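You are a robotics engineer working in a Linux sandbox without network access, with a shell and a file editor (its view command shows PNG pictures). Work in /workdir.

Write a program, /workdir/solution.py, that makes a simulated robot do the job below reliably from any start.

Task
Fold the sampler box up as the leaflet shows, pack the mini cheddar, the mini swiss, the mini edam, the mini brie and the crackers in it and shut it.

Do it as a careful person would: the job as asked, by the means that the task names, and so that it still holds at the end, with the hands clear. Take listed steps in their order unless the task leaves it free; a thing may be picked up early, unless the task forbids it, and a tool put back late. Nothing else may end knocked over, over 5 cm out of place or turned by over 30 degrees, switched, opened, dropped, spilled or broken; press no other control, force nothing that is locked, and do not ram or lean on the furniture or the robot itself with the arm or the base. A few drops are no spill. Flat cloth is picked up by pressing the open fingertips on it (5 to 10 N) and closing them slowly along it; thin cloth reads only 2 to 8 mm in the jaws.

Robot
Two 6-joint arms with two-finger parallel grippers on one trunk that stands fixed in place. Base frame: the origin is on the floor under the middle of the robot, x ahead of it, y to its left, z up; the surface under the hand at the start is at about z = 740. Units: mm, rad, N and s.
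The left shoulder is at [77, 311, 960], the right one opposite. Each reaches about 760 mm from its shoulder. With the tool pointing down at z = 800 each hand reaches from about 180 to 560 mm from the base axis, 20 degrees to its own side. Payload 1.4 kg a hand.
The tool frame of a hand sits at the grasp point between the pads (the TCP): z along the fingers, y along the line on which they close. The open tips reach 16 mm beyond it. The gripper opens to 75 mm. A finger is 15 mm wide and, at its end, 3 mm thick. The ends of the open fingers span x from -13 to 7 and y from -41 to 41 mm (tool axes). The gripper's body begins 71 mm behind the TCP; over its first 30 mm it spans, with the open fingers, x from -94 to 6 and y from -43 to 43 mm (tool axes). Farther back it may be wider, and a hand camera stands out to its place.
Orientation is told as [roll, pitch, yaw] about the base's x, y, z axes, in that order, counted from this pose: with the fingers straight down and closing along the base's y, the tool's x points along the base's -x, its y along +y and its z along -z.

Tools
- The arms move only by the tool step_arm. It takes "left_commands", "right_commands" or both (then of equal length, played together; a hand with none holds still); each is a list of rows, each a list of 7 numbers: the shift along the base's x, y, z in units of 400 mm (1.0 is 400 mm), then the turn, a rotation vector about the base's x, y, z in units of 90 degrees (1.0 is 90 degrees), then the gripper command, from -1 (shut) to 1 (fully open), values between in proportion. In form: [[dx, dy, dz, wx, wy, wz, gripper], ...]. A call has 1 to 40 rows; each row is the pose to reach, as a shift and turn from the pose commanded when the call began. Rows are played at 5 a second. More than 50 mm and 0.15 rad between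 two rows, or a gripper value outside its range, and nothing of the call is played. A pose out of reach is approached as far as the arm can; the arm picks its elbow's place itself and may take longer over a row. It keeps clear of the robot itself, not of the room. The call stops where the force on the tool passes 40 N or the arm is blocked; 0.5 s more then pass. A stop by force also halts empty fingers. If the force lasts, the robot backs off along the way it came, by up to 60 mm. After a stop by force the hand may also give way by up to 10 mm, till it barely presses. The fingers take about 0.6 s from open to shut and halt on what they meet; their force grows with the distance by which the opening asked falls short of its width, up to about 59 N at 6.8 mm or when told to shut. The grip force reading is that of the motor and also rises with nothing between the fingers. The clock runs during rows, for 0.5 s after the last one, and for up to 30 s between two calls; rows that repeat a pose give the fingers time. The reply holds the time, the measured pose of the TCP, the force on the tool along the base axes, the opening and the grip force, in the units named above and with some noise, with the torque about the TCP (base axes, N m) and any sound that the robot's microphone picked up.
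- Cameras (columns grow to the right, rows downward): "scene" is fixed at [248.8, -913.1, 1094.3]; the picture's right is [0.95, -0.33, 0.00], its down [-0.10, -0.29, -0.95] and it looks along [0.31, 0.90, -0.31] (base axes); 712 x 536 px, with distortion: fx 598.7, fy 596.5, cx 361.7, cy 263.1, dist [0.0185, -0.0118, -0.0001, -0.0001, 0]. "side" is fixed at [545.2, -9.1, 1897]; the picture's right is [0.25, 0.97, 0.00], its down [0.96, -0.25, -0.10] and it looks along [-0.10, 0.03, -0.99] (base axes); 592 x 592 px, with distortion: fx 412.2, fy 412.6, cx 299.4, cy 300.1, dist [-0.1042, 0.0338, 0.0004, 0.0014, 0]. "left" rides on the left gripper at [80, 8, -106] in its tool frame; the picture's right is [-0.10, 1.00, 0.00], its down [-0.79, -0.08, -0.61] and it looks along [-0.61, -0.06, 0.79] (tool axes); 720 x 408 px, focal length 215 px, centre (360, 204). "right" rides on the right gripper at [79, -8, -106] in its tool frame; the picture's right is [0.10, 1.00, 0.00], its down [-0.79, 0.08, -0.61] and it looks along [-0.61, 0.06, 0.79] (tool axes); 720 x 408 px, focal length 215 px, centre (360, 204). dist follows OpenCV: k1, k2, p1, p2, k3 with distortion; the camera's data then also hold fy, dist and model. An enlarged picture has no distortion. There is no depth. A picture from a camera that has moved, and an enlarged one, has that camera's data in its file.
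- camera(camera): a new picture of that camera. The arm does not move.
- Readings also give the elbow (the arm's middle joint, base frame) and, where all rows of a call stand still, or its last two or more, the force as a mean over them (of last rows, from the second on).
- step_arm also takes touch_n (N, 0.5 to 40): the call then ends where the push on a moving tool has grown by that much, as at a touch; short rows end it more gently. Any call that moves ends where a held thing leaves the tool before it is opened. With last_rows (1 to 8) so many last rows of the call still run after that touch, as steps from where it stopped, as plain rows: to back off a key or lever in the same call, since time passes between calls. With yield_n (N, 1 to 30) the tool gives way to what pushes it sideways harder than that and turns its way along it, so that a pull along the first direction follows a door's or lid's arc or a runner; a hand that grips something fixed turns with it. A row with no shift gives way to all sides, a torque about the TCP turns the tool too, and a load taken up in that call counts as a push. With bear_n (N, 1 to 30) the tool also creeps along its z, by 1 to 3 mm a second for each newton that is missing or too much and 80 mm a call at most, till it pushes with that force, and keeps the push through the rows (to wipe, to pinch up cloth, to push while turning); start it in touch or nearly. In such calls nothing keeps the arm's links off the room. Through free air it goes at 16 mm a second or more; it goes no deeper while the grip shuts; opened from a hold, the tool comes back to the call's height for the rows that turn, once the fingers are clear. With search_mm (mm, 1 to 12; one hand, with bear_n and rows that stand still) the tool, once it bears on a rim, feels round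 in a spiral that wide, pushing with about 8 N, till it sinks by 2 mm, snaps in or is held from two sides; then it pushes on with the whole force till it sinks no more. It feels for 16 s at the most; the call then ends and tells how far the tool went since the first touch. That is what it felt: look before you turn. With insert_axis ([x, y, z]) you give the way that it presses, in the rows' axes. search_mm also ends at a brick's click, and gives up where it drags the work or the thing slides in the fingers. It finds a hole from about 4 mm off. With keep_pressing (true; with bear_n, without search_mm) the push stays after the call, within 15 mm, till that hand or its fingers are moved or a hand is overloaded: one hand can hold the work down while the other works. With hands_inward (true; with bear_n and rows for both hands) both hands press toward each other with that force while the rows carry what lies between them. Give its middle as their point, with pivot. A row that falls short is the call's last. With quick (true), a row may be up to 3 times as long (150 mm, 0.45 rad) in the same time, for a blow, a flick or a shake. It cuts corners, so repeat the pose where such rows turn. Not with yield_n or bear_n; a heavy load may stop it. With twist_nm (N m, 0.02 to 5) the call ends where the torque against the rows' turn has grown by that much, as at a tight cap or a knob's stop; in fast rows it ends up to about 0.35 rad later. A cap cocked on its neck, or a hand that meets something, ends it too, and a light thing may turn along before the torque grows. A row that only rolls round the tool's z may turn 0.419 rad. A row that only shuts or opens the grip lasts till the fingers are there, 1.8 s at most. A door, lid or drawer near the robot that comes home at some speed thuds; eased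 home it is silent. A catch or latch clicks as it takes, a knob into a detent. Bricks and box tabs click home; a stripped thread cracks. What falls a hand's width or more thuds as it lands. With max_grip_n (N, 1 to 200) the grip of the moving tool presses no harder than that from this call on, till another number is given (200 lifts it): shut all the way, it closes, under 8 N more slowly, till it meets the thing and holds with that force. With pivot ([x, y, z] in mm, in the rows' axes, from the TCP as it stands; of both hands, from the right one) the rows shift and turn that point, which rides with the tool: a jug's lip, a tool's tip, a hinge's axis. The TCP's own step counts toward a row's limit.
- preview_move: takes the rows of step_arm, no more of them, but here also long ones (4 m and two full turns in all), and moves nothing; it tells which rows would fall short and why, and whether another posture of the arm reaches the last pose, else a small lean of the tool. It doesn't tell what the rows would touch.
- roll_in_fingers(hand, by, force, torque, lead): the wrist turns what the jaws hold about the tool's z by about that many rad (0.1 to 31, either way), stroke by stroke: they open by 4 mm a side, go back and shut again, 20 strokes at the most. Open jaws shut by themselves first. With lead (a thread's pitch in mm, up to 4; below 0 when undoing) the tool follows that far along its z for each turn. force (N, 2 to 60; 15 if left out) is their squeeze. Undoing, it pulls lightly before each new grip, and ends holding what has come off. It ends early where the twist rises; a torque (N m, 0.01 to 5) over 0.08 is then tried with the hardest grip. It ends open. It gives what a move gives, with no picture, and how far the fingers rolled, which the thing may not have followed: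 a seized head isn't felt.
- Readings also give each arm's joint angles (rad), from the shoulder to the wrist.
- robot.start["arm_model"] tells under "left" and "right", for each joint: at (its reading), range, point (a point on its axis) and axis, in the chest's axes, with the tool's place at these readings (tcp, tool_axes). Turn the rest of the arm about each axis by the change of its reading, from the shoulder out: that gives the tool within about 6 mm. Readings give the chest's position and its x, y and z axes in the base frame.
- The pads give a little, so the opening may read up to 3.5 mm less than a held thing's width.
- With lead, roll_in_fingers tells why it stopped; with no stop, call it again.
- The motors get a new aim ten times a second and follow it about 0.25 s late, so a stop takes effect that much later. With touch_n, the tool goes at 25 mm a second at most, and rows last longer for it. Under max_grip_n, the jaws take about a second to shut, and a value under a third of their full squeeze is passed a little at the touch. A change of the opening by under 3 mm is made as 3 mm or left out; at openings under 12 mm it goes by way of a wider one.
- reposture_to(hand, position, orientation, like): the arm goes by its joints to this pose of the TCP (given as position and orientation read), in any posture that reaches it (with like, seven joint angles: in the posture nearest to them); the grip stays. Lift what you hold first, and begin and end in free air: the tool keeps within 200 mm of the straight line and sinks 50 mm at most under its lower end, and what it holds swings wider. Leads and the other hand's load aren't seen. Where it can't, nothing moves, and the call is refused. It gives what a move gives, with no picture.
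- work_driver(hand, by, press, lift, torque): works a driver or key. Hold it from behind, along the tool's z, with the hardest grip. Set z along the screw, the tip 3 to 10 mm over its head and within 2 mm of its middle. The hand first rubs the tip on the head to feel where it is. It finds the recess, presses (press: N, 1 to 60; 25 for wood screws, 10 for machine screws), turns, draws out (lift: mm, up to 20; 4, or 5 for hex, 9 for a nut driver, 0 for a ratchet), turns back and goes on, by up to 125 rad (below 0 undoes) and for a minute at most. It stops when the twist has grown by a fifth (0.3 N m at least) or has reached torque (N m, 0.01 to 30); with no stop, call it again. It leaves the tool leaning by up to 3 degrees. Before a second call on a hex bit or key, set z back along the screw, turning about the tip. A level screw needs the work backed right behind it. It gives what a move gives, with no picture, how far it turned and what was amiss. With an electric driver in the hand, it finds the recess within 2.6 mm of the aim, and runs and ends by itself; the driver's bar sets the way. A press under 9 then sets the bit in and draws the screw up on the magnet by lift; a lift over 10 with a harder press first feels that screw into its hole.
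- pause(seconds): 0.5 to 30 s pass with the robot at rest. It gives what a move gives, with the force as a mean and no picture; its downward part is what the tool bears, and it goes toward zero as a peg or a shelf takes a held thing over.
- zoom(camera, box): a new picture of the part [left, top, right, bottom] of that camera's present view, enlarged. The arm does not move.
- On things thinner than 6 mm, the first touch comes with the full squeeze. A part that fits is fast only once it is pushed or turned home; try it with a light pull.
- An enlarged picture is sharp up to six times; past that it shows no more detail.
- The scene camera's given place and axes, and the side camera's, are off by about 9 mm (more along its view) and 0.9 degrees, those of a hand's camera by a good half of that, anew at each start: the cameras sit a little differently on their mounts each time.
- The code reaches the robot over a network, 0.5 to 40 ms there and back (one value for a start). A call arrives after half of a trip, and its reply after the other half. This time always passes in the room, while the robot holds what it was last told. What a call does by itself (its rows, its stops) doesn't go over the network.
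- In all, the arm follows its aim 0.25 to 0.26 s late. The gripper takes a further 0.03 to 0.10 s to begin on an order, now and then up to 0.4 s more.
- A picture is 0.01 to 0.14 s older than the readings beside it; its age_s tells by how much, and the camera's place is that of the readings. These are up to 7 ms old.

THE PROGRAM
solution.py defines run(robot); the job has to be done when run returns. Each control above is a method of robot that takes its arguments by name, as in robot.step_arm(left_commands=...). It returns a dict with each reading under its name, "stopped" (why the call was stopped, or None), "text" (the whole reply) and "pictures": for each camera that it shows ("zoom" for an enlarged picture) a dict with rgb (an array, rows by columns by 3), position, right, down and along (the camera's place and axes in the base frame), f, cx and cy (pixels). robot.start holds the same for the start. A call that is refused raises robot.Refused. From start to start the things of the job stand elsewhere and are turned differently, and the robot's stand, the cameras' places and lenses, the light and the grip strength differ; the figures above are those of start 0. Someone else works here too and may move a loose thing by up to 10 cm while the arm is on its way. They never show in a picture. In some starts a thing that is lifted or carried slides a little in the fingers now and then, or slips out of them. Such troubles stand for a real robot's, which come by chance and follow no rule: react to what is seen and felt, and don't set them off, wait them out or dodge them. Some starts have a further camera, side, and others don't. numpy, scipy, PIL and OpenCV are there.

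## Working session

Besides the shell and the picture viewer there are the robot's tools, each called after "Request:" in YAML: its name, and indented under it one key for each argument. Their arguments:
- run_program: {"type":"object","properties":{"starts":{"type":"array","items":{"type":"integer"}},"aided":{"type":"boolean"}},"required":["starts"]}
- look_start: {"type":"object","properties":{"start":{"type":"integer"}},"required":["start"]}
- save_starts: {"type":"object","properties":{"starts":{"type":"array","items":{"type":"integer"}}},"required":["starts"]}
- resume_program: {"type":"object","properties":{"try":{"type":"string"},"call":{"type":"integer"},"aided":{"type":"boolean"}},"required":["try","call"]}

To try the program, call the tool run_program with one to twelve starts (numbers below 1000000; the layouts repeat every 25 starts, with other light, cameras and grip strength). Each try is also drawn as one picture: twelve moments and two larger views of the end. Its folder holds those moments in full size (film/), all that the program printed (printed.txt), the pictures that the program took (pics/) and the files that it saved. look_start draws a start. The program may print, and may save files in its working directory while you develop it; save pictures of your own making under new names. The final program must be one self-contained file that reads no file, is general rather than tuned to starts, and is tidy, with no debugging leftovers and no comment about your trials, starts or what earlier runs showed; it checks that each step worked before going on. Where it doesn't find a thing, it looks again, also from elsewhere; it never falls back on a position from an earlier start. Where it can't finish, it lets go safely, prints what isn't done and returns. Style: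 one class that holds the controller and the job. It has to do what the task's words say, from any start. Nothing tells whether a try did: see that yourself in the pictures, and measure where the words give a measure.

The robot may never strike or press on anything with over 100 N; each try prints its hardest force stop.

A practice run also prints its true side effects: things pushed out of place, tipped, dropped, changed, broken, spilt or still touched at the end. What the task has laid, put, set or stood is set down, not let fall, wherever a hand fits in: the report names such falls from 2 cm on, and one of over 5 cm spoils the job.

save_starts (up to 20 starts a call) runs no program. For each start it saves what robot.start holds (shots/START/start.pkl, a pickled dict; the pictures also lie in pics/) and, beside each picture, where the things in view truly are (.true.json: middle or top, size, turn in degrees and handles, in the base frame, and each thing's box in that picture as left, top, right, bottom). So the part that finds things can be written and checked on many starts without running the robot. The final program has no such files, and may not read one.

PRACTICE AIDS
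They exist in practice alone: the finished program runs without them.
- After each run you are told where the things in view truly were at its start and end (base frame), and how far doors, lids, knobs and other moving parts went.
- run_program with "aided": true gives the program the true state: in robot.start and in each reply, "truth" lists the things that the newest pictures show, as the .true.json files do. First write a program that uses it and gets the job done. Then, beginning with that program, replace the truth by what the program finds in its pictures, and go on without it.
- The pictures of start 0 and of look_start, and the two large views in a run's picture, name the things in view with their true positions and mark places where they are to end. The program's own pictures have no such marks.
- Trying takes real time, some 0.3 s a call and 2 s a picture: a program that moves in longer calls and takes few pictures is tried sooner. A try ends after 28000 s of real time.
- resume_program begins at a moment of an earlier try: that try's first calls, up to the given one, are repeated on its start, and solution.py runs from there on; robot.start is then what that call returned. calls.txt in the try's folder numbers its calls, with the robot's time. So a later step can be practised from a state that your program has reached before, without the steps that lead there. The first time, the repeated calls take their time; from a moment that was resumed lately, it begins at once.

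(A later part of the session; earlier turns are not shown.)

Request:
run_program:
  starts: [0,1,5,11,16,17,24]
  aided: true

```text
start 0: the program ran to its end; ended at 473 s after 603 calls; force stops 1, the hardest at 40 N; side effects: none; picture: runs/090_start0/film.png
truly, at the start (base frame, mm): sampler box middle [439.0, -1.0, 741.0], turned 148.0 degrees; mini cheddar middle [345.0, 285.0, 751.0], turned -123.0 degrees; sampler box inside top [438.0, -2.0, 743.0], turned 148.0 degrees; mini swiss middle [327.0, -412.0, 751.0], turned -27.0 degrees; mini edam middle [714.0, 122.0, 751.0], turned -161.0 degrees; mini brie middle [580.0, 319.0, 751.0], turned -156.0 degrees; crackers middle [579.0, -403.0, 751.0], turned -84.0 degrees; sampler box back wall middle [372.0, -110.0, 741.0], turned to -0.0 degrees (shut 90.0, open 0.0); sampler box lid middle [308.0, -215.0, 741.0], turned to 0.0 degrees (shut 90.0, open 0.0); sampler box right lid wing middle [210.0, -159.0, 741.0], turned to 0.0 degrees (shut 90.0, open 0.0); sampler box right back ear middle [268.0, -45.0, 741.0], turned to 0.0 degrees (shut 90.0, open 0.0); sampler box left lid wing middle [402.0, -277.0, 741.0], turned to 0.0 degrees (shut 90.0, open 0.0); sampler box lid flap middle [246.0, -316.0, 741.0], turned to 0.0 degrees (shut 90.0, open 0.0); sampler box left back ear middle [477.0, -174.0, 741.0], turned to 0.0 degrees (shut 90.0, open 0.0); sampler box right side middle [334.0, 64.0, 741.0], turned to 0.0 degrees (shut 90.0, open 0.0); sampler box left side middle [544.0, -65.0, 741.0], turned to 0.0 degrees (shut 90.0, open 0.0)
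truly, at the end (base frame, mm): sampler box middle [381.0, 26.0, 742.0], turned -179.0 degrees; mini cheddar middle [399.0, 411.0, 751.0], turned -72.0 degrees; sampler box inside top [381.0, 25.0, 743.0], turned -179.0 degrees; mini swiss middle [376.0, -451.0, 751.0], turned -113.0 degrees; mini edam middle [714.0, 122.0, 751.0], turned -161.0 degrees; mini brie middle [580.0, 319.0, 751.0], turned -156.0 degrees; crackers middle [579.0, -403.0, 751.0], turned -84.0 degrees; sampler box lid flap middle [389.0, -343.0, 742.0], turned to 0.0 degrees (shut 90.0, open 0.0); sampler box right lid wing middle [274.0, -231.0, 742.0], turned to 0.0 degrees (shut 90.0, open 0.0); sampler box inner wall middle [377.0, 214.0, 742.0], turned to -0.0 degrees (shut 90.0, open 0.0); sampler box right front ear middle [262.0, 145.0, 767.0], turned to -37.6 degrees (shut 90.0, open 0.0); sampler box lid middle [387.0, -225.0, 742.0], turned to 0.2 degrees (shut 90.0, open 0.0); sampler box wall top middle [378.0, 184.0, 742.0], turned to 0.0 degrees (shut 90.0, open 0.0); sampler box front wall middle [378.0, 155.0, 742.0], turned to 0.2 degrees (shut 90.0, open 0.0); sampler box right back ear middle [267.0, -98.0, 767.0], turned to -37.6 degrees (shut 90.0, open 0.0); sampler box left lid wing middle [500.0, -226.0, 742.0], turned to 0.1 degrees (shut 90.0, open 0.0)
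truly, parts that move: sampler box back wall turns from 90 (shut) to 0 (open) degrees: -0 at the start, -0.7 to 0.1 on the way, -0.4 at the end; sampler box lid turns from 90 (shut) to 0 (open) degrees: 0 at the start, 0 to 0.2 on the way, 0.2 at the end; sampler box right lid wing turns from 90 (shut) to 0 (open) degrees: 0 at the start, 0 to 0 on the way, 0 at the end; sampler box right back ear turns from 90 (shut) to 0 (open) degrees: 0 at the start, -76.2 to 0 on the way, -37.6 at the end; sampler box left lid wing turns from 90 (shut) to 0 (open) degrees: 0 at the start, 0 to 0.1 on the way, 0.1 at the end; sampler box lid flap turns from 90 (shut) to 0 (open) degrees: 0 at the start, 0 to 0 on the way, 0 at the end; sampler box left back ear turns from 90 (shut) to 0 (open) degrees: 0 at the start, -76.4 to 0.1 on the way, -39.2 at the end; sampler box right side turns from 90 (shut) to 0 (open) degrees: 0 at the start, 0 to 160.4 on the way, 85.8 at the end
Setback: stopped in row 9 (left hand): the force on the tool passed its limit at 40 N (the readings are from after the stop); the commanded pose is now the measured one
Setback: the hand is held off its way
Setback: the arm has no room for its move
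Setback: the arm has no room for its move
Setback: the arm has no room for its move
Setback: the arm has no room for its move

start 1: the program ran to its end; ended at 516 s after 609 calls; force stops 1, the hardest at 40 N; side effects: none; picture: runs/090_start1/film.png
truly, at the start (base frame, mm): sampler box middle [494.0, 104.0, 741.0], turned 171.0 degrees; mini cheddar middle [467.0, 421.0, 751.0], turned -42.0 degrees; sampler box inside top [494.0, 102.0, 743.0], turned 171.0 degrees; mini swiss middle [376.0, -403.0, 751.0], turned -103.0 degrees; mini edam middle [569.0, 448.0, 751.0], turned -120.0 degrees; mini brie middle [684.0, 353.0, 751.0], turned -113.0 degrees; crackers middle [493.0, -392.0, 751.0], turned 117.0 degrees; sampler box right side middle [372.0, 123.0, 741.0], turned to 0.0 degrees (shut 90.0, open 0.0); sampler box right front ear middle [392.0, 249.0, 741.0], turned to -0.0 degrees (shut 90.0, open 0.0); sampler box lid flap middle [436.0, -261.0, 741.0], turned to 0.0 degrees (shut 90.0, open 0.0); sampler box right back ear middle [352.0, -3.0, 741.0], turned to 0.0 degrees (shut 90.0, open 0.0); sampler box front wall middle [514.0, 231.0, 741.0], turned to -0.0 degrees (shut 90.0, open 0.0); sampler box wall top middle [518.0, 260.0, 741.0], turned to -0.0 degrees (shut 90.0, open 0.0); sampler box inner wall middle [523.0, 289.0, 741.0], turned to 0.0 degrees (shut 90.0, open 0.0); sampler box back wall middle [474.0, -23.0, 741.0], turned to -0.0 degrees (shut 90.0, open 0.0); sampler box lid middle [455.0, -144.0, 741.0], turned to 0.0 degrees (shut 90.0, open 0.0)
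truly, at the end (base frame, mm): sampler box middle [429.0, 34.0, 742.0], turned 178.0 degrees; mini cheddar middle [467.0, 421.0, 751.0], turned -42.0 degrees; sampler box inside top [429.0, 33.0, 743.0], turned 178.0 degrees; mini swiss middle [382.0, -502.0, 751.0], turned 59.0 degrees; mini edam middle [569.0, 448.0, 751.0], turned -120.0 degrees; mini brie middle [684.0, 353.0, 751.0], turned -113.0 degrees; crackers middle [487.0, -439.0, 751.0], turned -108.0 degrees; sampler box lid flap middle [419.0, -335.0, 742.0], turned to 0.0 degrees (shut 90.0, open 0.0); sampler box right lid wing middle [309.0, -217.0, 742.0], turned to 0.0 degrees (shut 90.0, open 0.0); sampler box right front ear middle [322.0, 162.0, 767.0], turned to -24.2 degrees (shut 90.0, open 0.0); sampler box inner wall middle [434.0, 222.0, 742.0], turned to -0.0 degrees (shut 90.0, open 0.0); sampler box lid middle [422.0, -217.0, 741.0], turned to 0.0 degrees (shut 90.0, open 0.0); sampler box wall top middle [433.0, 192.0, 742.0], turned to -0.0 degrees (shut 90.0, open 0.0); sampler box front wall middle [433.0, 162.0, 742.0], turned to 0.0 degrees (shut 90.0, open 0.0); sampler box right back ear middle [315.0, -87.0, 767.0], turned to -25.8 degrees (shut 90.0, open 0.0); sampler box left lid wing middle [535.0, -224.0, 742.0], turned to 0.0 degrees (shut 90.0, open 0.0)
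truly, parts that move: sampler box right side turns from 90 (shut) to 0 (open) degrees: 0 at the start, 0 to 153.6 on the way, 86.6 at the end; sampler box right front ear turns from 90 (shut) to 0 (open) degrees: -0 at the start, -50.6 to -0 on the way, -24.2 at the end; sampler box lid flap turns from 90 (shut) to 0 (open) degrees: 0 at the start, 0 to 0 on the way, 0 at the end; sampler box right back ear turns from 90 (shut) to 0 (open) degrees: 0 at the start, -53.7 to 0 on the way, -25.8 at the end; sampler box front wall turns from 90 (shut) to 0 (open) degrees: -0 at the start, -0 to 0.2 on the way, 0 at the end; sampler box wall top turns from 90 (shut) to 0 (open) degrees: -0 at the start, -0 to -0 on the way, -0 at the end; sampler box inner wall turns from 90 (shut) to 0 (open) degrees: 0 at the start, 0 to 0 on the way, -0 at the end; sampler box back wall turns from 90 (shut) to 0 (open) degrees: -0 at the start, -0 to 0.3 on the way, -0 at the end
Setback: stopped in row 2 (left hand): the arm was blocked (hand on something outside); the commanded pose is now the measured one
Setback: crackers moved by 69
Setback: stopped in row 4 (right hand): the force on the tool passed its limit at 40 N (the readings are from after the stop); the commanded pose is now the measured one

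start 5: the program ran to its end; ended at 1784 s after 2382 calls; force stops 2, the hardest at 41 N; side effects: none; picture: runs/090_start5/film.png
truly, at the start (base frame, mm): sampler box middle [438.0, 59.0, 741.0], turned -171.0 degrees; mini cheddar middle [356.0, 334.0, 751.0], turned 90.0 degrees; sampler box inside top [438.0, 57.0, 743.0], turned -171.0 degrees; mini swiss middle [461.0, -445.0, 751.0], turned 161.0 degrees; mini edam middle [405.0, 482.0, 751.0], turned 4.0 degrees; mini brie middle [542.0, 371.0, 751.0], turned 10.0 degrees; crackers middle [657.0, -446.0, 751.0], turned -143.0 degrees; sampler box right front ear middle [297.0, 166.0, 741.0], turned to -0.0 degrees (shut 90.0, open 0.0); sampler box front wall middle [418.0, 185.0, 741.0], turned to -0.0 degrees (shut 90.0, open 0.0); sampler box wall top middle [414.0, 215.0, 741.0], turned to -0.0 degrees (shut 90.0, open 0.0); sampler box inner wall middle [409.0, 244.0, 741.0], turned to 0.0 degrees (shut 90.0, open 0.0); sampler box right side middle [316.0, 40.0, 741.0], turned to 0.0 degrees (shut 90.0, open 0.0); sampler box left front ear middle [540.0, 203.0, 741.0], turned to -0.0 degrees (shut 90.0, open 0.0); sampler box lid flap middle [495.0, -307.0, 741.0], turned to 0.0 degrees (shut 90.0, open 0.0); sampler box left side middle [560.0, 77.0, 741.0], turned to 0.0 degrees (shut 90.0, open 0.0); sampler box right back ear middle [336.0, -86.0, 741.0], turned to 0.0 degrees (shut 90.0, open 0.0)
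truly, at the end (base frame, mm): sampler box middle [422.0, 118.0, 741.0], turned -180.0 degrees; mini cheddar middle [526.0, 462.0, 751.0], turned 108.0 degrees; sampler box inside top [422.0, 116.0, 743.0], turned -180.0 degrees; mini swiss middle [461.0, -445.0, 751.0], turned 161.0 degrees; mini edam middle [405.0, 482.0, 751.0], turned 4.0 degrees; mini brie middle [542.0, 371.0, 751.0], turned 10.0 degrees; crackers middle [657.0, -446.0, 751.0], turned -143.0 degrees; sampler box lid flap middle [425.0, -191.0, 896.0], turned to 56.0 degrees (shut 90.0, open 0.0); sampler box right front ear middle [354.0, 216.0, 769.0], turned to 89.6 degrees (shut 90.0, open 0.0); sampler box wall top middle [421.0, 216.0, 795.0], turned to 83.2 degrees (shut 90.0, open 0.0); sampler box right lid wing middle [332.0, -102.0, 842.0], turned to 88.9 degrees (shut 90.0, open 0.0); sampler box front wall middle [421.0, 220.0, 768.0], turned to 89.5 degrees (shut 90.0, open 0.0); sampler box inner wall middle [421.0, 213.0, 769.0], turned to 96.0 degrees (shut 90.0, open 0.0); sampler box lid middle [424.0, -110.0, 823.0], turned to -1.2 degrees (shut 90.0, open 0.0); sampler box left front ear middle [489.0, 217.0, 768.0], turned to 89.6 degrees (shut 90.0, open 0.0); sampler box right side middle [325.0, 117.0, 768.0], turned to 88.9 degrees (shut 90.0, open 0.0)
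truly, parts that move: sampler box right front ear turns from 90 (shut) to 0 (open) degrees: -0 at the start, -36.2 to 171.4 on the way, 89.6 at the end; sampler box front wall turns from 90 (shut) to 0 (open) degrees: -0 at the start, -0.5 to 95.9 on the way, 89.5 at the end; sampler box wall top turns from 90 (shut) to 0 (open) degrees: -0 at the start, -0 to 98.4 on the way, 83.2 at the end; sampler box inner wall turns from 90 (shut) to 0 (open) degrees: 0 at the start, 0 to 109.6 on the way, 96 at the end; sampler box right side turns from 90 (shut) to 0 (open) degrees: 0 at the start, 0 to 149.5 on the way, 88.9 at the end; sampler box left front ear turns from 90 (shut) to 0 (open) degrees: -0 at the start, -75 to 166.6 on the way, 89.6 at the end; sampler box lid flap turns from 90 (shut) to 0 (open) degrees: 0 at the start, 0 to 102.2 on the way, 56 at the end; sampler box left side turns from 90 (shut) to 0 (open) degrees: 0 at the start, 0 to 160.2 on the way, 89.7 at the end
Setback: stopped in row 9 (left hand): the force on the tool passed its limit at 40 N (the readings are from after the stop); the commanded pose is now the measured one
Setback: the hand is held off its way
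Setback: the hand is held off its way
Setback: the hand is held off its way
Setback: the hand is held off its way
Setback: the hand is held off its way
Setback: the hand is held off its way
Setback: the hand is held off its way
Setback: the hand is held off its way
Setback: stopped in row 5 (right hand): the arm was blocked (hand on something outside); the commanded pose is now the measured one
Setback: stopped in row 10 (left hand): the force on the tool passed its limit at 41 N (the readings are from after the stop); the commanded pose is now the measured one

start 11: the program ran to its end; ended at 1601 s after 2214 calls; force stops 0; side effects: none; picture: runs/090_start11/film.png
truly, at the start (base frame, mm): sampler box middle [418.0, 6.0, 741.0], turned -168.0 degrees; mini cheddar middle [612.0, 175.0, 751.0], turned -37.0 degrees; sampler box inside top [418.0, 4.0, 743.0], turned -168.0 degrees; mini swiss middle [495.0, -439.0, 751.0], turned -144.0 degrees; mini edam middle [639.0, 376.0, 751.0], turned 49.0 degrees; mini brie middle [384.0, 341.0, 751.0], turned 163.0 degrees; crackers middle [702.0, -331.0, 751.0], turned 104.0 degrees; sampler box right front ear middle [270.0, 104.0, 741.0], turned to -0.0 degrees (shut 90.0, open 0.0); sampler box wall top middle [384.0, 160.0, 741.0], turned to -0.0 degrees (shut 90.0, open 0.0); sampler box front wall middle [390.0, 131.0, 741.0], turned to -0.0 degrees (shut 90.0, open 0.0); sampler box inner wall middle [378.0, 189.0, 741.0], turned to 0.0 degrees (shut 90.0, open 0.0); sampler box right side middle [298.0, -21.0, 741.0], turned to 0.0 degrees (shut 90.0, open 0.0); sampler box left front ear middle [511.0, 157.0, 741.0], turned to -0.0 degrees (shut 90.0, open 0.0); sampler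 box left side middle [538.0, 32.0, 741.0], turned to 0.0 degrees (shut 90.0, open 0.0); sampler box right lid wing middle [362.0, -268.0, 741.0], turned to 0.0 degrees (shut 90.0, open 0.0); sampler box right back ear middle [325.0, -145.0, 741.0], turned to 0.0 degrees (shut 90.0, open 0.0)
truly, at the end (base frame, mm): sampler box middle [434.0, 118.0, 741.0], turned 177.0 degrees; mini cheddar middle [612.0, 175.0, 751.0], turned -37.0 degrees; sampler box inside top [434.0, 117.0, 743.0], turned 177.0 degrees; mini swiss middle [495.0, -439.0, 751.0], turned -144.0 degrees; mini edam middle [639.0, 376.0, 751.0], turned 49.0 degrees; mini brie middle [416.0, 411.0, 751.0], turned 109.0 degrees; crackers middle [702.0, -331.0, 751.0], turned 104.0 degrees; sampler box lid flap middle [418.0, -192.0, 884.0], turned to 58.5 degrees (shut 90.0, open 0.0); sampler box right front ear middle [371.0, 220.0, 769.0], turned to 89.9 degrees (shut 90.0, open 0.0); sampler box wall top middle [439.0, 217.0, 795.0], turned to 78.3 degrees (shut 90.0, open 0.0); sampler box front wall middle [439.0, 220.0, 768.0], turned to 89.6 degrees (shut 90.0, open 0.0); sampler box inner wall middle [438.0, 213.0, 770.0], turned to 100.7 degrees (shut 90.0, open 0.0); sampler box right lid wing middle [330.0, -101.0, 826.0], turned to 88.1 degrees (shut 90.0, open 0.0); sampler box right side middle [337.0, 123.0, 768.0], turned to 88.6 degrees (shut 90.0, open 0.0); sampler box lid middle [422.0, -114.0, 807.0], turned to 24.7 degrees (shut 90.0, open 0.0); sampler box left front ear middle [506.0, 213.0, 769.0], turned to 89.6 degrees (shut 90.0, open 0.0)
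truly, parts that move: sampler box right front ear turns from 90 (shut) to 0 (open) degrees: -0 at the start, -54.1 to 172 on the way, 89.9 at the end; sampler box wall top turns from 90 (shut) to 0 (open) degrees: -0 at the start, -0 to 101.8 on the way, 78.3 at the end; sampler box front wall turns from 90 (shut) to 0 (open) degrees: -0 at the start, -0.2 to 91.2 on the way, 89.6 at the end; sampler box inner wall turns from 90 (shut) to 0 (open) degrees: 0 at the start, -0.2 to 108.9 on the way, 100.7 at the end; sampler box right side turns from 90 (shut) to 0 (open) degrees: 0 at the start, 0 to 153.6 on the way, 88.6 at the end; sampler box left front ear turns from 90 (shut) to 0 (open) degrees: -0 at the start, -39.5 to 172 on the way, 89.6 at the end; sampler box left side turns from 90 (shut) to 0 (open) degrees: 0 at the start, 0 to 149.8 on the way, 88.7 at the end; sampler box right lid wing turns from 90 (shut) to 0 (open) degrees: 0 at the start, 0 to 172 on the way, 88.1 at the end
Setback: stopped in row 5 (right hand): the arm was blocked (hand on something outside); the commanded pose is now the measured one
Setback: the hand is held off its way
Setback: the hand is held off its way
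Setback: the arm has no room for its move
Setback: the hand is held off its way
Setback: the hand is held off its way
Setback: the hand is held off its way
Setback: stopped in row 5 (right hand): the arm was blocked (hand on something outside); the commanded pose is now the measured one
Setback: the hand is held off its way
Setback: no way to fold the back wall

start 16: the program ran to its end; ended at 412 s after 469 calls; force stops 0; side effects: none; picture: runs/090_start16/film.png
truly, at the start (base frame, mm): sampler box middle [472.0, 34.0, 741.0], turned 167.0 degrees; mini cheddar middle [367.0, 348.0, 751.0], turned 68.0 degrees; sampler box inside top [471.0, 33.0, 743.0], turned 167.0 degrees; mini swiss middle [590.0, -463.0, 751.0], turned -112.0 degrees; mini edam middle [758.0, 274.0, 751.0], turned 6.0 degrees; mini brie middle [585.0, 476.0, 751.0], turned -6.0 degrees; crackers middle [715.0, -24.0, 751.0], turned 75.0 degrees; sampler box right back ear middle [323.0, -61.0, 741.0], turned to 0.0 degrees (shut 90.0, open 0.0); sampler box right front ear middle [382.0, 187.0, 741.0], turned to -0.0 degrees (shut 90.0, open 0.0); sampler box right side middle [352.0, 63.0, 741.0], turned to 0.0 degrees (shut 90.0, open 0.0); sampler box right lid wing middle [303.0, -188.0, 741.0], turned to 0.0 degrees (shut 90.0, open 0.0); sampler box back wall middle [442.0, -91.0, 741.0], turned to -0.0 degrees (shut 90.0, open 0.0); sampler box front wall middle [501.0, 159.0, 741.0], turned to -0.0 degrees (shut 90.0, open 0.0); sampler box wall top middle [508.0, 188.0, 741.0], turned to -0.0 degrees (shut 90.0, open 0.0); sampler box inner wall middle [515.0, 217.0, 741.0], turned to 0.0 degrees (shut 90.0, open 0.0); sampler box lid middle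 [414.0, -210.0, 741.0], turned to 0.0 degrees (shut 90.0, open 0.0)
truly, at the end (base frame, mm): sampler box middle [408.0, 38.0, 742.0], turned 179.0 degrees; mini cheddar middle [367.0, 348.0, 751.0], turned 68.0 degrees; sampler box inside top [408.0, 37.0, 743.0], turned 179.0 degrees; mini swiss middle [590.0, -463.0, 751.0], turned -112.0 degrees; mini edam middle [758.0, 274.0, 751.0], turned 6.0 degrees; mini brie middle [585.0, 476.0, 751.0], turned -6.0 degrees; crackers middle [715.0, -24.0, 751.0], turned 75.0 degrees; sampler box lid flap middle [402.0, -331.0, 742.0], turned to 0.0 degrees (shut 90.0, open 0.0); sampler box right lid wing middle [291.0, -214.0, 742.0], turned to 0.0 degrees (shut 90.0, open 0.0); sampler box right front ear middle [300.0, 166.0, 766.0], turned to -22.5 degrees (shut 90.0, open 0.0); sampler box inner wall middle [412.0, 226.0, 742.0], turned to 0.0 degrees (shut 90.0, open 0.0); sampler box lid middle [404.0, -213.0, 741.0], turned to 0.0 degrees (shut 90.0, open 0.0); sampler box wall top middle [411.0, 197.0, 742.0], turned to -0.0 degrees (shut 90.0, open 0.0); sampler box front wall middle [411.0, 167.0, 742.0], turned to 0.0 degrees (shut 90.0, open 0.0); sampler box right back ear middle [294.0, -84.0, 766.0], turned to -24.9 degrees (shut 90.0, open 0.0); sampler box left lid wing middle [517.0, -218.0, 742.0], turned to 0.0 degrees (shut 90.0, open 0.0)
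truly, parts that move: sampler box right back ear turns from 90 (shut) to 0 (open) degrees: 0 at the start, -55.3 to 0 on the way, -24.9 at the end; sampler box right front ear turns from 90 (shut) to 0 (open) degrees: -0 at the start, -50.1 to 0.2 on the way, -22.5 at the end; sampler box right side turns from 90 (shut) to 0 (open) degrees: 0 at the start, 0 to 154 on the way, 83 at the end; sampler box right lid wing turns from 90 (shut) to 0 (open) degrees: 0 at the start, 0 to 0 on the way, 0 at the end; sampler box back wall turns from 90 (shut) to 0 (open) degrees: -0 at the start, -0 to 0.1 on the way, -0 at the end; sampler box front wall turns from 90 (shut) to 0 (open) degrees: -0 at the start, -0 to 0.1 on the way, 0 at the end; sampler box wall top turns from 90 (shut) to 0 (open) degrees: -0 at the start, -0 to -0 on the way, -0 at the end; sampler box inner wall turns from 90 (shut) to 0 (open) degrees: 0 at the start, 0 to 0 on the way, 0 at the end
Setback: stopped in row 5 (right hand): the arm was blocked (hand on something outside); the commanded pose is now the measured one

start 17: the program ran to its end; ended at 263 s after 303 calls; force stops 0; side effects: none; picture: runs/090_start17/film.png
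truly, at the start (base frame, mm): sampler box middle [493.0, -59.0, 741.0], turned 2.0 degrees; mini cheddar middle [388.0, 489.0, 751.0], turned -136.0 degrees; sampler box inside top [493.0, -57.0, 743.0], turned 2.0 degrees; mini swiss middle [461.0, -412.0, 751.0], turned 115.0 degrees; mini edam middle [411.0, 383.0, 751.0], turned 10.0 degrees; mini brie middle [535.0, 397.0, 751.0], turned 25.0 degrees; crackers middle [626.0, -411.0, 751.0], turned 2.0 degrees; sampler box left lid wing middle [372.0, 192.0, 741.0], turned to 0.0 degrees (shut 90.0, open 0.0); sampler box left back ear middle [366.0, 65.0, 741.0], turned to 0.0 degrees (shut 90.0, open 0.0); sampler box lid middle [485.0, 192.0, 741.0], turned to 0.0 degrees (shut 90.0, open 0.0); sampler box back wall middle [489.0, 69.0, 741.0], turned to -0.0 degrees (shut 90.0, open 0.0); sampler box lid flap middle [482.0, 310.0, 741.0], turned to 0.0 degrees (shut 90.0, open 0.0); sampler box left side middle [370.0, -63.0, 741.0], turned to 0.0 degrees (shut 90.0, open 0.0); sampler box right lid wing middle [598.0, 199.0, 741.0], turned to 0.0 degrees (shut 90.0, open 0.0); sampler box right back ear middle [612.0, 72.0, 741.0], turned to 0.0 degrees (shut 90.0, open 0.0); sampler box inner wall middle [499.0, -247.0, 741.0], turned to 0.0 degrees (shut 90.0, open 0.0)
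truly, at the end (base frame, mm): sampler box middle [493.0, -58.0, 742.0], turned 3.0 degrees; mini cheddar middle [388.0, 489.0, 751.0], turned -136.0 degrees; sampler box inside top [493.0, -56.0, 743.0], turned 3.0 degrees; mini swiss middle [461.0, -412.0, 751.0], turned 115.0 degrees; mini edam middle [411.0, 383.0, 751.0], turned 10.0 degrees; mini brie middle [535.0, 397.0, 751.0], turned 25.0 degrees; crackers middle [626.0, -411.0, 751.0], turned 2.0 degrees; sampler box left front ear middle [391.0, -191.0, 765.0], turned to 0.0 degrees (shut 90.0, open 0.0); sampler box lid flap middle [475.0, 311.0, 742.0], turned to 0.0 degrees (shut 90.0, open 0.0); sampler box left lid wing middle [368.0, 191.0, 742.0], turned to 0.0 degrees (shut 90.0, open 0.0); sampler box inner wall middle [503.0, -245.0, 742.0], turned to -0.0 degrees (shut 90.0, open 0.0); sampler box lid middle [481.0, 193.0, 741.0], turned to -0.0 degrees (shut 90.0, open 0.0); sampler box wall top middle [501.0, -216.0, 742.0], turned to -0.0 degrees (shut 90.0, open 0.0); sampler box front wall middle [500.0, -186.0, 742.0], turned to 0.0 degrees (shut 90.0, open 0.0); sampler box left back ear middle [378.0, 64.0, 765.0], turned to 0.0 degrees (shut 90.0, open 0.0); sampler box left side middle [384.0, -63.0, 765.0], turned to 61.3 degrees (shut 90.0, open 0.0)
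truly, parts that move: sampler box left lid wing turns from 90 (shut) to 0 (open) degrees: 0 at the start, 0 to 0 on the way, 0 at the end; sampler box left back ear turns from 90 (shut) to 0 (open) degrees: 0 at the start, 0 to 0 on the way, 0 at the end; sampler box lid turns from 90 (shut) to 0 (open) degrees: 0 at the start, -0.1 to 0 on the way, -0 at the end; sampler box back wall turns from 90 (shut) to 0 (open) degrees: -0 at the start, -0 to 0.1 on the way, -0 at the end; sampler box lid flap turns from 90 (shut) to 0 (open) degrees: 0 at the start, 0 to 0 on the way, 0 at the end; sampler box left side turns from 90 (shut) to 0 (open) degrees: 0 at the start, 0 to 110.6 on the way, 61.3 at the end; sampler box right lid wing turns from 90 (shut) to 0 (open) degrees: 0 at the start, 0 to 0.2 on the way, 0.2 at the end; sampler box right back ear turns from 90 (shut) to 0 (open) degrees: 0 at the start, 0 to 0 on the way, 0 at the end
Setback: the hand is held off its way
Setback: the hand is held off its way
Setback: the hand is held off its way
Setback: the hand is held off its way

start 24: the program ran to its end; ended at 1319 s after 1816 calls; force stops 1, the hardest at 42 N; side effects: none; picture: runs/090_start24/film.png
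truly, at the start (base frame, mm): sampler box middle [364.0, -15.0, 741.0], turned -162.0 degrees; mini cheddar middle [598.0, 275.0, 751.0], turned 114.0 degrees; sampler box inside top [365.0, -16.0, 743.0], turned -162.0 degrees; mini swiss middle [339.0, -575.0, 751.0], turned -67.0 degrees; mini edam middle [360.0, 285.0, 751.0], turned 144.0 degrees; mini brie middle [564.0, 154.0, 751.0], turned 97.0 degrees; crackers middle [543.0, -467.0, 751.0], turned -159.0 degrees; sampler box right lid wing middle [335.0, -292.0, 741.0], turned to 0.0 degrees (shut 90.0, open 0.0); sampler box lid flap middle [478.0, -366.0, 741.0], turned to 0.0 degrees (shut 90.0, open 0.0); sampler box lid middle [442.0, -254.0, 741.0], turned to 0.0 degrees (shut 90.0, open 0.0); sampler box inner wall middle [307.0, 164.0, 741.0], turned to 0.0 degrees (shut 90.0, open 0.0); sampler box right back ear middle [286.0, -174.0, 741.0], turned to 0.0 degrees (shut 90.0, open 0.0); sampler box wall top middle [316.0, 136.0, 741.0], turned to -0.0 degrees (shut 90.0, open 0.0); sampler box front wall middle [325.0, 108.0, 741.0], turned to -0.0 degrees (shut 90.0, open 0.0); sampler box left front ear middle [442.0, 145.0, 741.0], turned to -0.0 degrees (shut 90.0, open 0.0); sampler box back wall middle [404.0, -137.0, 741.0], turned to -0.0 degrees (shut 90.0, open 0.0)
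truly, at the end (base frame, mm): sampler box middle [419.0, 104.0, 741.0], turned 179.0 degrees; mini cheddar middle [598.0, 275.0, 751.0], turned 114.0 degrees; sampler box inside top [419.0, 102.0, 743.0], turned 179.0 degrees; mini swiss middle [339.0, -575.0, 751.0], turned -67.0 degrees; mini edam middle [401.0, 412.0, 751.0], turned -71.0 degrees; mini brie middle [524.0, 452.0, 751.0], turned 109.0 degrees; crackers middle [543.0, -467.0, 751.0], turned -159.0 degrees; sampler box lid flap middle [412.0, -199.0, 905.0], turned to 55.2 degrees (shut 90.0, open 0.0); sampler box right front ear middle [354.0, 204.0, 769.0], turned to 89.6 degrees (shut 90.0, open 0.0); sampler box wall top middle [422.0, 202.0, 795.0], turned to 83.1 degrees (shut 90.0, open 0.0); sampler box right lid wing middle [321.0, -108.0, 847.0], turned to 88.2 degrees (shut 90.0, open 0.0); sampler box front wall middle [422.0, 206.0, 768.0], turned to 89.5 degrees (shut 90.0, open 0.0); sampler box inner wall middle [422.0, 198.0, 769.0], turned to 96.0 degrees (shut 90.0, open 0.0); sampler box lid middle [414.0, -120.0, 828.0], turned to -0.7 degrees (shut 90.0, open 0.0); sampler box right side middle [322.0, 106.0, 768.0], turned to 88.8 degrees (shut 90.0, open 0.0); sampler box left front ear middle [489.0, 201.0, 768.0], turned to 89.6 degrees (shut 90.0, open 0.0)
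truly, parts that move: sampler box right lid wing turns from 90 (shut) to 0 (open) degrees: 0 at the start, 0 to 172 on the way, 88.2 at the end; sampler box lid flap turns from 90 (shut) to 0 (open) degrees: 0 at the start, 0 to 104.6 on the way, 55.2 at the end; sampler box lid turns from 90 (shut) to 0 (open) degrees: 0 at the start, -1.5 to 13.9 on the way, -0.7 at the end; sampler box inner wall turns from 90 (shut) to 0 (open) degrees: 0 at the start, 0 to 108.9 on the way, 96 at the end; sampler box right back ear turns from 90 (shut) to 0 (open) degrees: 0 at the start, -73.3 to 170 on the way, 86.3 at the end; sampler box wall top turns from 90 (shut) to 0 (open) degrees: -0 at the start, -0 to 102.3 on the way, 83.1 at the end; sampler box front wall turns from 90 (shut) to 0 (open) degrees: -0 at the start, -0.4 to 90.7 on the way, 89.5 at the end; sampler box left front ear turns from 90 (shut) to 0 (open) degrees: -0 at the start, -73.1 to 172 on the way, 89.6 at the end
Setback: stopped in row 4 (left hand): the held thing left the tool; the commanded pose is now the measured one
Setback: the hand is held off its way
Setback: stopped in row 9 (left hand): the force on the tool passed its limit at 42 N (the readings are from after the stop); the commanded pose is now the measured one
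```

```bash
cd /workdir/runs; for s in 0 1 16 17; do echo "== $s"; cut -c1-250 090_start$s/log.txt; done
```

```text
== 0
survey t=66 (456,4,149) errors [1.8 1.6 1.5 0.9 0.9 1.  0.9 1.3 2.1 2.3 3.1 2.4 1.1] table [ 274. -732.  992.  540.]
  bias [16.6  5.2] 0.85
   -> (456,4,149) 
@60 t=66 lift the side+ 3.7 r2.7 alo=0,fli=1,pit=15
   -> (456,4,149) s+=21 
@104 t=106 fold the side+ 3.7 l2.7 alo=0,fli=1,ske=0,lea=28,pit=-15 | r2.7 spo=[-55__70],hea=72,pit=0
   -> (458,3,148) s+=88 fe+=-38 be+=-38 
@172 t=156 move the swiss 4.6 r4.2 pla=[_350_-408____0],gri=[1_0] | r5.1 pla=[_395_-456___-2],gri=[1_0]
   -> (458,3,148) swiss off 11 
@214 t=186 move the cheddar 4.5 l5.5 pla=[357_289__-2],gri=[-1__0] | l5.0 pla=[412_414__-1],gri=[-1__0]
   -> (458,3,148) 
@248 t=212 make way to lift the side- 4.8 l3.4 alo=40,fli=-1,pit=0
   -> (400,32,182) 
@288 t=240 lift the side- 2.3 l3.2 alo=-80,fli=1,pit=15
   SETBACK 325 Setback('stopped in row 9 (left hand): the force on the tool passed its limit at 40 N (the readings are from a ['attempt', 'attempt', 'lift', 'follow', 'play'] [325 STOP row 9 (left hand): the force on the tool passed its limit at 40 N
   -> (399,31,182) s-=16 
@334 t=273 fold the side- 2.3 l1.8 alo=-40,fli=1,ske=0,lea=5,pit=30 | r2.8 spo=[20_70],hea=24,pit=0
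   -> (398,31,182) s-=83 fe-=-39 be-=-39  [settle 7]
@414 t=327 fold the front ear- 3.1 l0.9 lea=0,pit=0,fli=-1,ske=0 | r1.7 spo=[__50_-115],hea=144,pit=30
   SETBACK 439 Setback('the hand is held off its way') ['attempt', 'fold_ear', 'begin', 'approach', 'approach'] [settle 33]
   -> (398,31,182) s-=86 fe-=-19 
@454 t=367 fold the front ear- 3.1 l1.1 lea=10,pit=30,fli=1,ske=0 | r1.4 spo=[__50_-115],hea=168,pit=15
   -> (397,30,182) s-=82 fe-=88  [settle 6]
@534 t=424 fold the back ear- 3.1 r1.0 lea=0,pit=-15,fli=1,ske=0 | l1.0 spo=[_50_115],hea=96,pit=30
   SETBACK 544 Setback('the arm has no room for its move') ['attempt', 'fold_ear', 'begin', 'follow', 'play'] [544 left hand would fall short: row 8, 9 (row 8: the arm would meet the robot's body; short by 10.0 mm and 0.035 rad; no clear posture reac
   -> (397,30,182)  [547 left hand would fall short: row 2, 3, 4 (row 2: the arm would meet the robot's body; short by 14.0 mm and 0.035 rad; another posture of the arm reaches the last pose)]
@550 t=436 fold the back ear- 2.5 r1.0 lea=0,pit=-15,fli=1,ske=0 | l1.0 spo=[_50_115],hea=96,pit=30
   SETBACK 560 Setback('the arm has no room for its move') ['attempt', 'fold_ear', 'begin', 'follow', 'play'] [560 left hand would fall short: row 8, 9 (row 8: the arm would meet the robot's body; short by 12.0 mm and 0.035 rad; no clear posture reac
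   -> (397,30,182)  [563 left hand would fall short: row 2, 3, 4 (row 2: the arm would meet the robot's body; short by 10.0 mm and 0.035 rad; another posture of the arm reaches the last pose)]
@566 t=449 fold the back ear- 3.0 r1.0 lea=0,pit=-15,fli=1,ske=0 | l1.0 spo=[_50_115],hea=96,pit=30
   SETBACK 576 Setback('the arm has no room for its move') ['attempt', 'fold_ear', 'begin', 'follow', 'play'] [576 left hand would fall short: row 8, 9 (row 8: the arm would meet the robot's body; short by 10.0 mm and 0.035 rad; no clear posture reac
   -> (397,30,182)  [579 left hand would fall short: row 2, 3, 4 (row 2: the arm would meet the robot's body; short by 11.0 mm and 0.035 rad; another posture of the arm reaches the last pose)]
@582 t=461 fold the back ear- 2.5 r1.0 lea=0,pit=-15,fli=1,ske=0 | l1.0 spo=[_50_115],hea=96,pit=30
   SETBACK 592 Setback('the arm has no room for its move') ['attempt', 'fold_ear', 'begin', 'follow', 'play'] [592 left hand would fall short: row 8, 9 (row 8: the arm would meet the robot's body; short by 11.0 mm and 0.035 rad; no clear posture reac
   -> (397,30,182)  [595 left hand would fall short: row 2, 3, 4 (row 2: the arm would meet the robot's body; short by 13.0 mm and 0.035 rad; another posture of the arm reaches the last pose)]
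@598 t=473 fold the back ear- 1.3 r1.0 lea=0,pit=-15,fli=1,ske=0 | l1.7 spo=[50_20],hea=120,pit=15
END Stuck('fold the back ear-')
end t=473 calls=603 cpu=19
== 1
survey t=68 (478,109,172) errors [0.8 1.8 1.9 4.9 2.6 1.4 1.5 0.9 1.3 1.8 1.4 1.3 1.4] table [ 294. -584. 1008.  692.]
  bias [-15.9   5.3] 0.64
   -> (478,109,172) 
@60 t=68 lift the side+ 3.4 l1.2 alo=-40,fli=1,pit=0
   -> (476,111,172) s+=11 
@96 t=101 lift the side+ 3.0 l2.1 alo=0,fli=1,pit=-15
   -> (473,113,172) off [-3.  2.  0.] s+=20 
@140 t=137 fold the side+ 3.4 l2.7 alo=-40,fli=1,ske=0,lea=28,pit=-15 | r4.9 spo=[-20__70],hea=168,pit=30
   SETBACK 181 Setback('stopped in row 2 (left hand): the arm was blocked (hand on something outside); the commanded pose is  ['attempt', 'fold', 'settle', 'follow', 'play'] [181 STOP row 2 (left hand): the arm was blocked (hand on something outside)
   -> (475,111,171) s+=87 fe+=-24 be+=-26 
@196 t=182 move the crackers 4.7 r3.9 pla=[_483_-387____2],gri=[-1__0] | r4.4 pla=[_479_-436____1],gri=[-1__0]
   SETBACK 205 Setback('crackers moved by 69') ['attempt', 'attempt', 'carry', 'arrive', 'confirm']
   -> (475,111,171) crackers off 69 
@214 t=194 move the crackers 4.5 r3.1 pla=[_433_-339____2],gri=[-1__0] | r4.4 pla=[_479_-436___-2],gri=[-1__0]
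   -> (475,111,171) 
@260 t=227 move the swiss 4.6 r5.8 pla=[_366_-399___-2],gri=[1_0] | r5.2 pla=[_374_-496____1],gri=[1_0]
   SETBACK 287 Setback('stopped in row 4 (right hand): the force on the tool passed its limit at 40 N (the readings are from  ['attempt', 'carry', 'set_down', 'follow', 'play'] [279 STOP row 4 (right hand): the held thing left the tool; the commanded
   -> (475,111,171) swiss off 7 
@296 t=252 move the swiss 4.5 r5.6 pla=[_359_-397___-2],gri=[1_0] | r5.2 pla=[_374_-496____1],gri=[1_0]
   -> (475,111,171) 
@332 t=281 make way to lift the side- 4.8 l3.3 alo=40,fli=-1,pit=0
   -> (401,31,181) 
@372 t=307 lift the side- 2.3 l3.1 alo=-80,fli=1,pit=15
   -> (403,32,181)  [settle 4]
@432 t=361 lift the side- 2.0 l3.1 alo=-80,fli=1,pit=15
   -> (408,34,180) off [ 5.   2.1 -1. ] 
@492 t=417 lift the side- 1.9 l2.7 alo=-80,fli=1,pit=15
   -> (410,36,180) 
@544 t=461 lift the side- 2.0 l1.4 alo=-80,fli=-1,pit=0
   -> (414,39,179) off [ 4.  3. -1.] 
@604 t=516 lift the side- 1.7 l2.3 alo=-80,fli=1,pit=15
END Stuck('lift the side-')
end t=516 calls=609 cpu=17
== 16
survey t=69 (476,36,167) errors [1.  0.6 0.6 1.1 1.3 1.  1.5 1.2 1.  2.  1.4 1.1 1.2] table [ 314. -664. 1032.  640.]
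  bias [4.  2.2] -0.14
   -> (476,36,167) 
@60 t=69 lift the side+ 3.5 r2.9 alo=-40,fli=1,pit=30
   SETBACK 95 Setback('stopped in row 5 (right hand): the arm was blocked (hand on something outside); the commanded pose is ['attempt', 'attempt', 'lift', 'follow', 'play'] [95 STOP row 5 (right hand): the arm was blocked (hand on something outside)
   -> (499,22,163) off [ 23.  -14.1  -4. ] 
@104 t=108 lift the side+ 3.2 r1.6 alo=40,fli=1,pit=15
   -> (499,22,163) s+=19 
@148 t=143 fold the side+ 3.4 l2.7 alo=-40,fli=1,ske=0,lea=28,pit=-15 | r4.9 spo=[-20__70],hea=168,pit=30
   -> (501,21,162) s+=84 fe+=-23 be+=-25 
@216 t=191 make way to lift the side- 4.8 l3.0 alo=40,fli=-1,pit=0
   -> (398,31,180) 
@246 t=212 lift the side- 2.3 l3.1 alo=-80,fli=1,pit=15
   -> (401,33,180) off [3. 2. 0.] 
@302 t=260 lift the side- 2.1 l3.6 alo=0,fli=1,pit=30
   -> (405,35,180) off [4. 2. 0.] 
@358 t=313 lift the side- 2.0 l2.8 alo=-80,fli=1,pit=15
   -> (407,36,180) 
@410 t=361 lift the side- 1.3 l1.3 alo=-80,fli=-1,pit=0
   -> (412,40,179) off [ 5.  4. -1.] 
@464 t=412 lift the side- 1.4 l3.0 alo=-80,fli=1,pit=30
END Stuck('lift the side-')
end t=412 calls=469 cpu=13
== 17
survey t=65 (494,-56,2) errors [1.3 1.4 1.  0.9 1.2 1.  1.5 0.7 0.7 0.5 0.5] table [ 258. -592.  980.  680.]
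  bias [0.9 2.5] 0.09
   -> (494,-56,2) 
@60 t=65 lift the side- 3.1 l3.1 alo=40,fli=-1,pit=30
   -> (492,-54,2) s-=16 
@96 t=99 fold the side- 3.1 r2.7 alo=-80,fli=1,ske=0,lea=28,pit=30 | l2.7 spo=[55_35],hea=48,pit=30
   SETBACK 149 Setback('the hand is held off its way') ['advance', 'attempt', 'attempt', 'fold', 'follow']
   -> (495,-55,3) off [ 3. -1.  1.] s-=61 
@164 t=148 fold the side- 3.0 r2.7 alo=-80,fli=1,ske=0,lea=28,pit=30 | l2.7 spo=[55_35],hea=48,pit=30
   SETBACK 195 Setback('the hand is held off its way') ['advance', 'attempt', 'attempt', 'fold', 'follow']
   -> (494,-55,3) 
@210 t=188 fold the side- 2.4 r3.7 alo=-40,fli=1,ske=0,lea=28,pit=30 | l2.7 spo=[55_70],hea=48,pit=30
   SETBACK 237 Setback('the hand is held off its way') ['advance', 'attempt', 'attempt', 'fold', 'follow']
   -> (494,-55,3) 
@252 t=224 fold the side- 2.7 l3.7 alo=40,fli=-1,ske=0,lea=28,pit=30 | r2.4 spo=[_55_-70],hea=144,pit=30
   SETBACK 283 Setback('the hand is held off its way') ['advance', 'attempt', 'attempt', 'fold', 'follow']
   -> (494,-55,3) 
@298 t=263 fold the side- 2.7 l3.7 alo=40,fli=-1,ske=0,lea=28,pit=30 | r2.4 spo=[_55_-70],hea=144,pit=30
END Stuck('fold the side-')
end t=263 calls=303 cpu=12
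```

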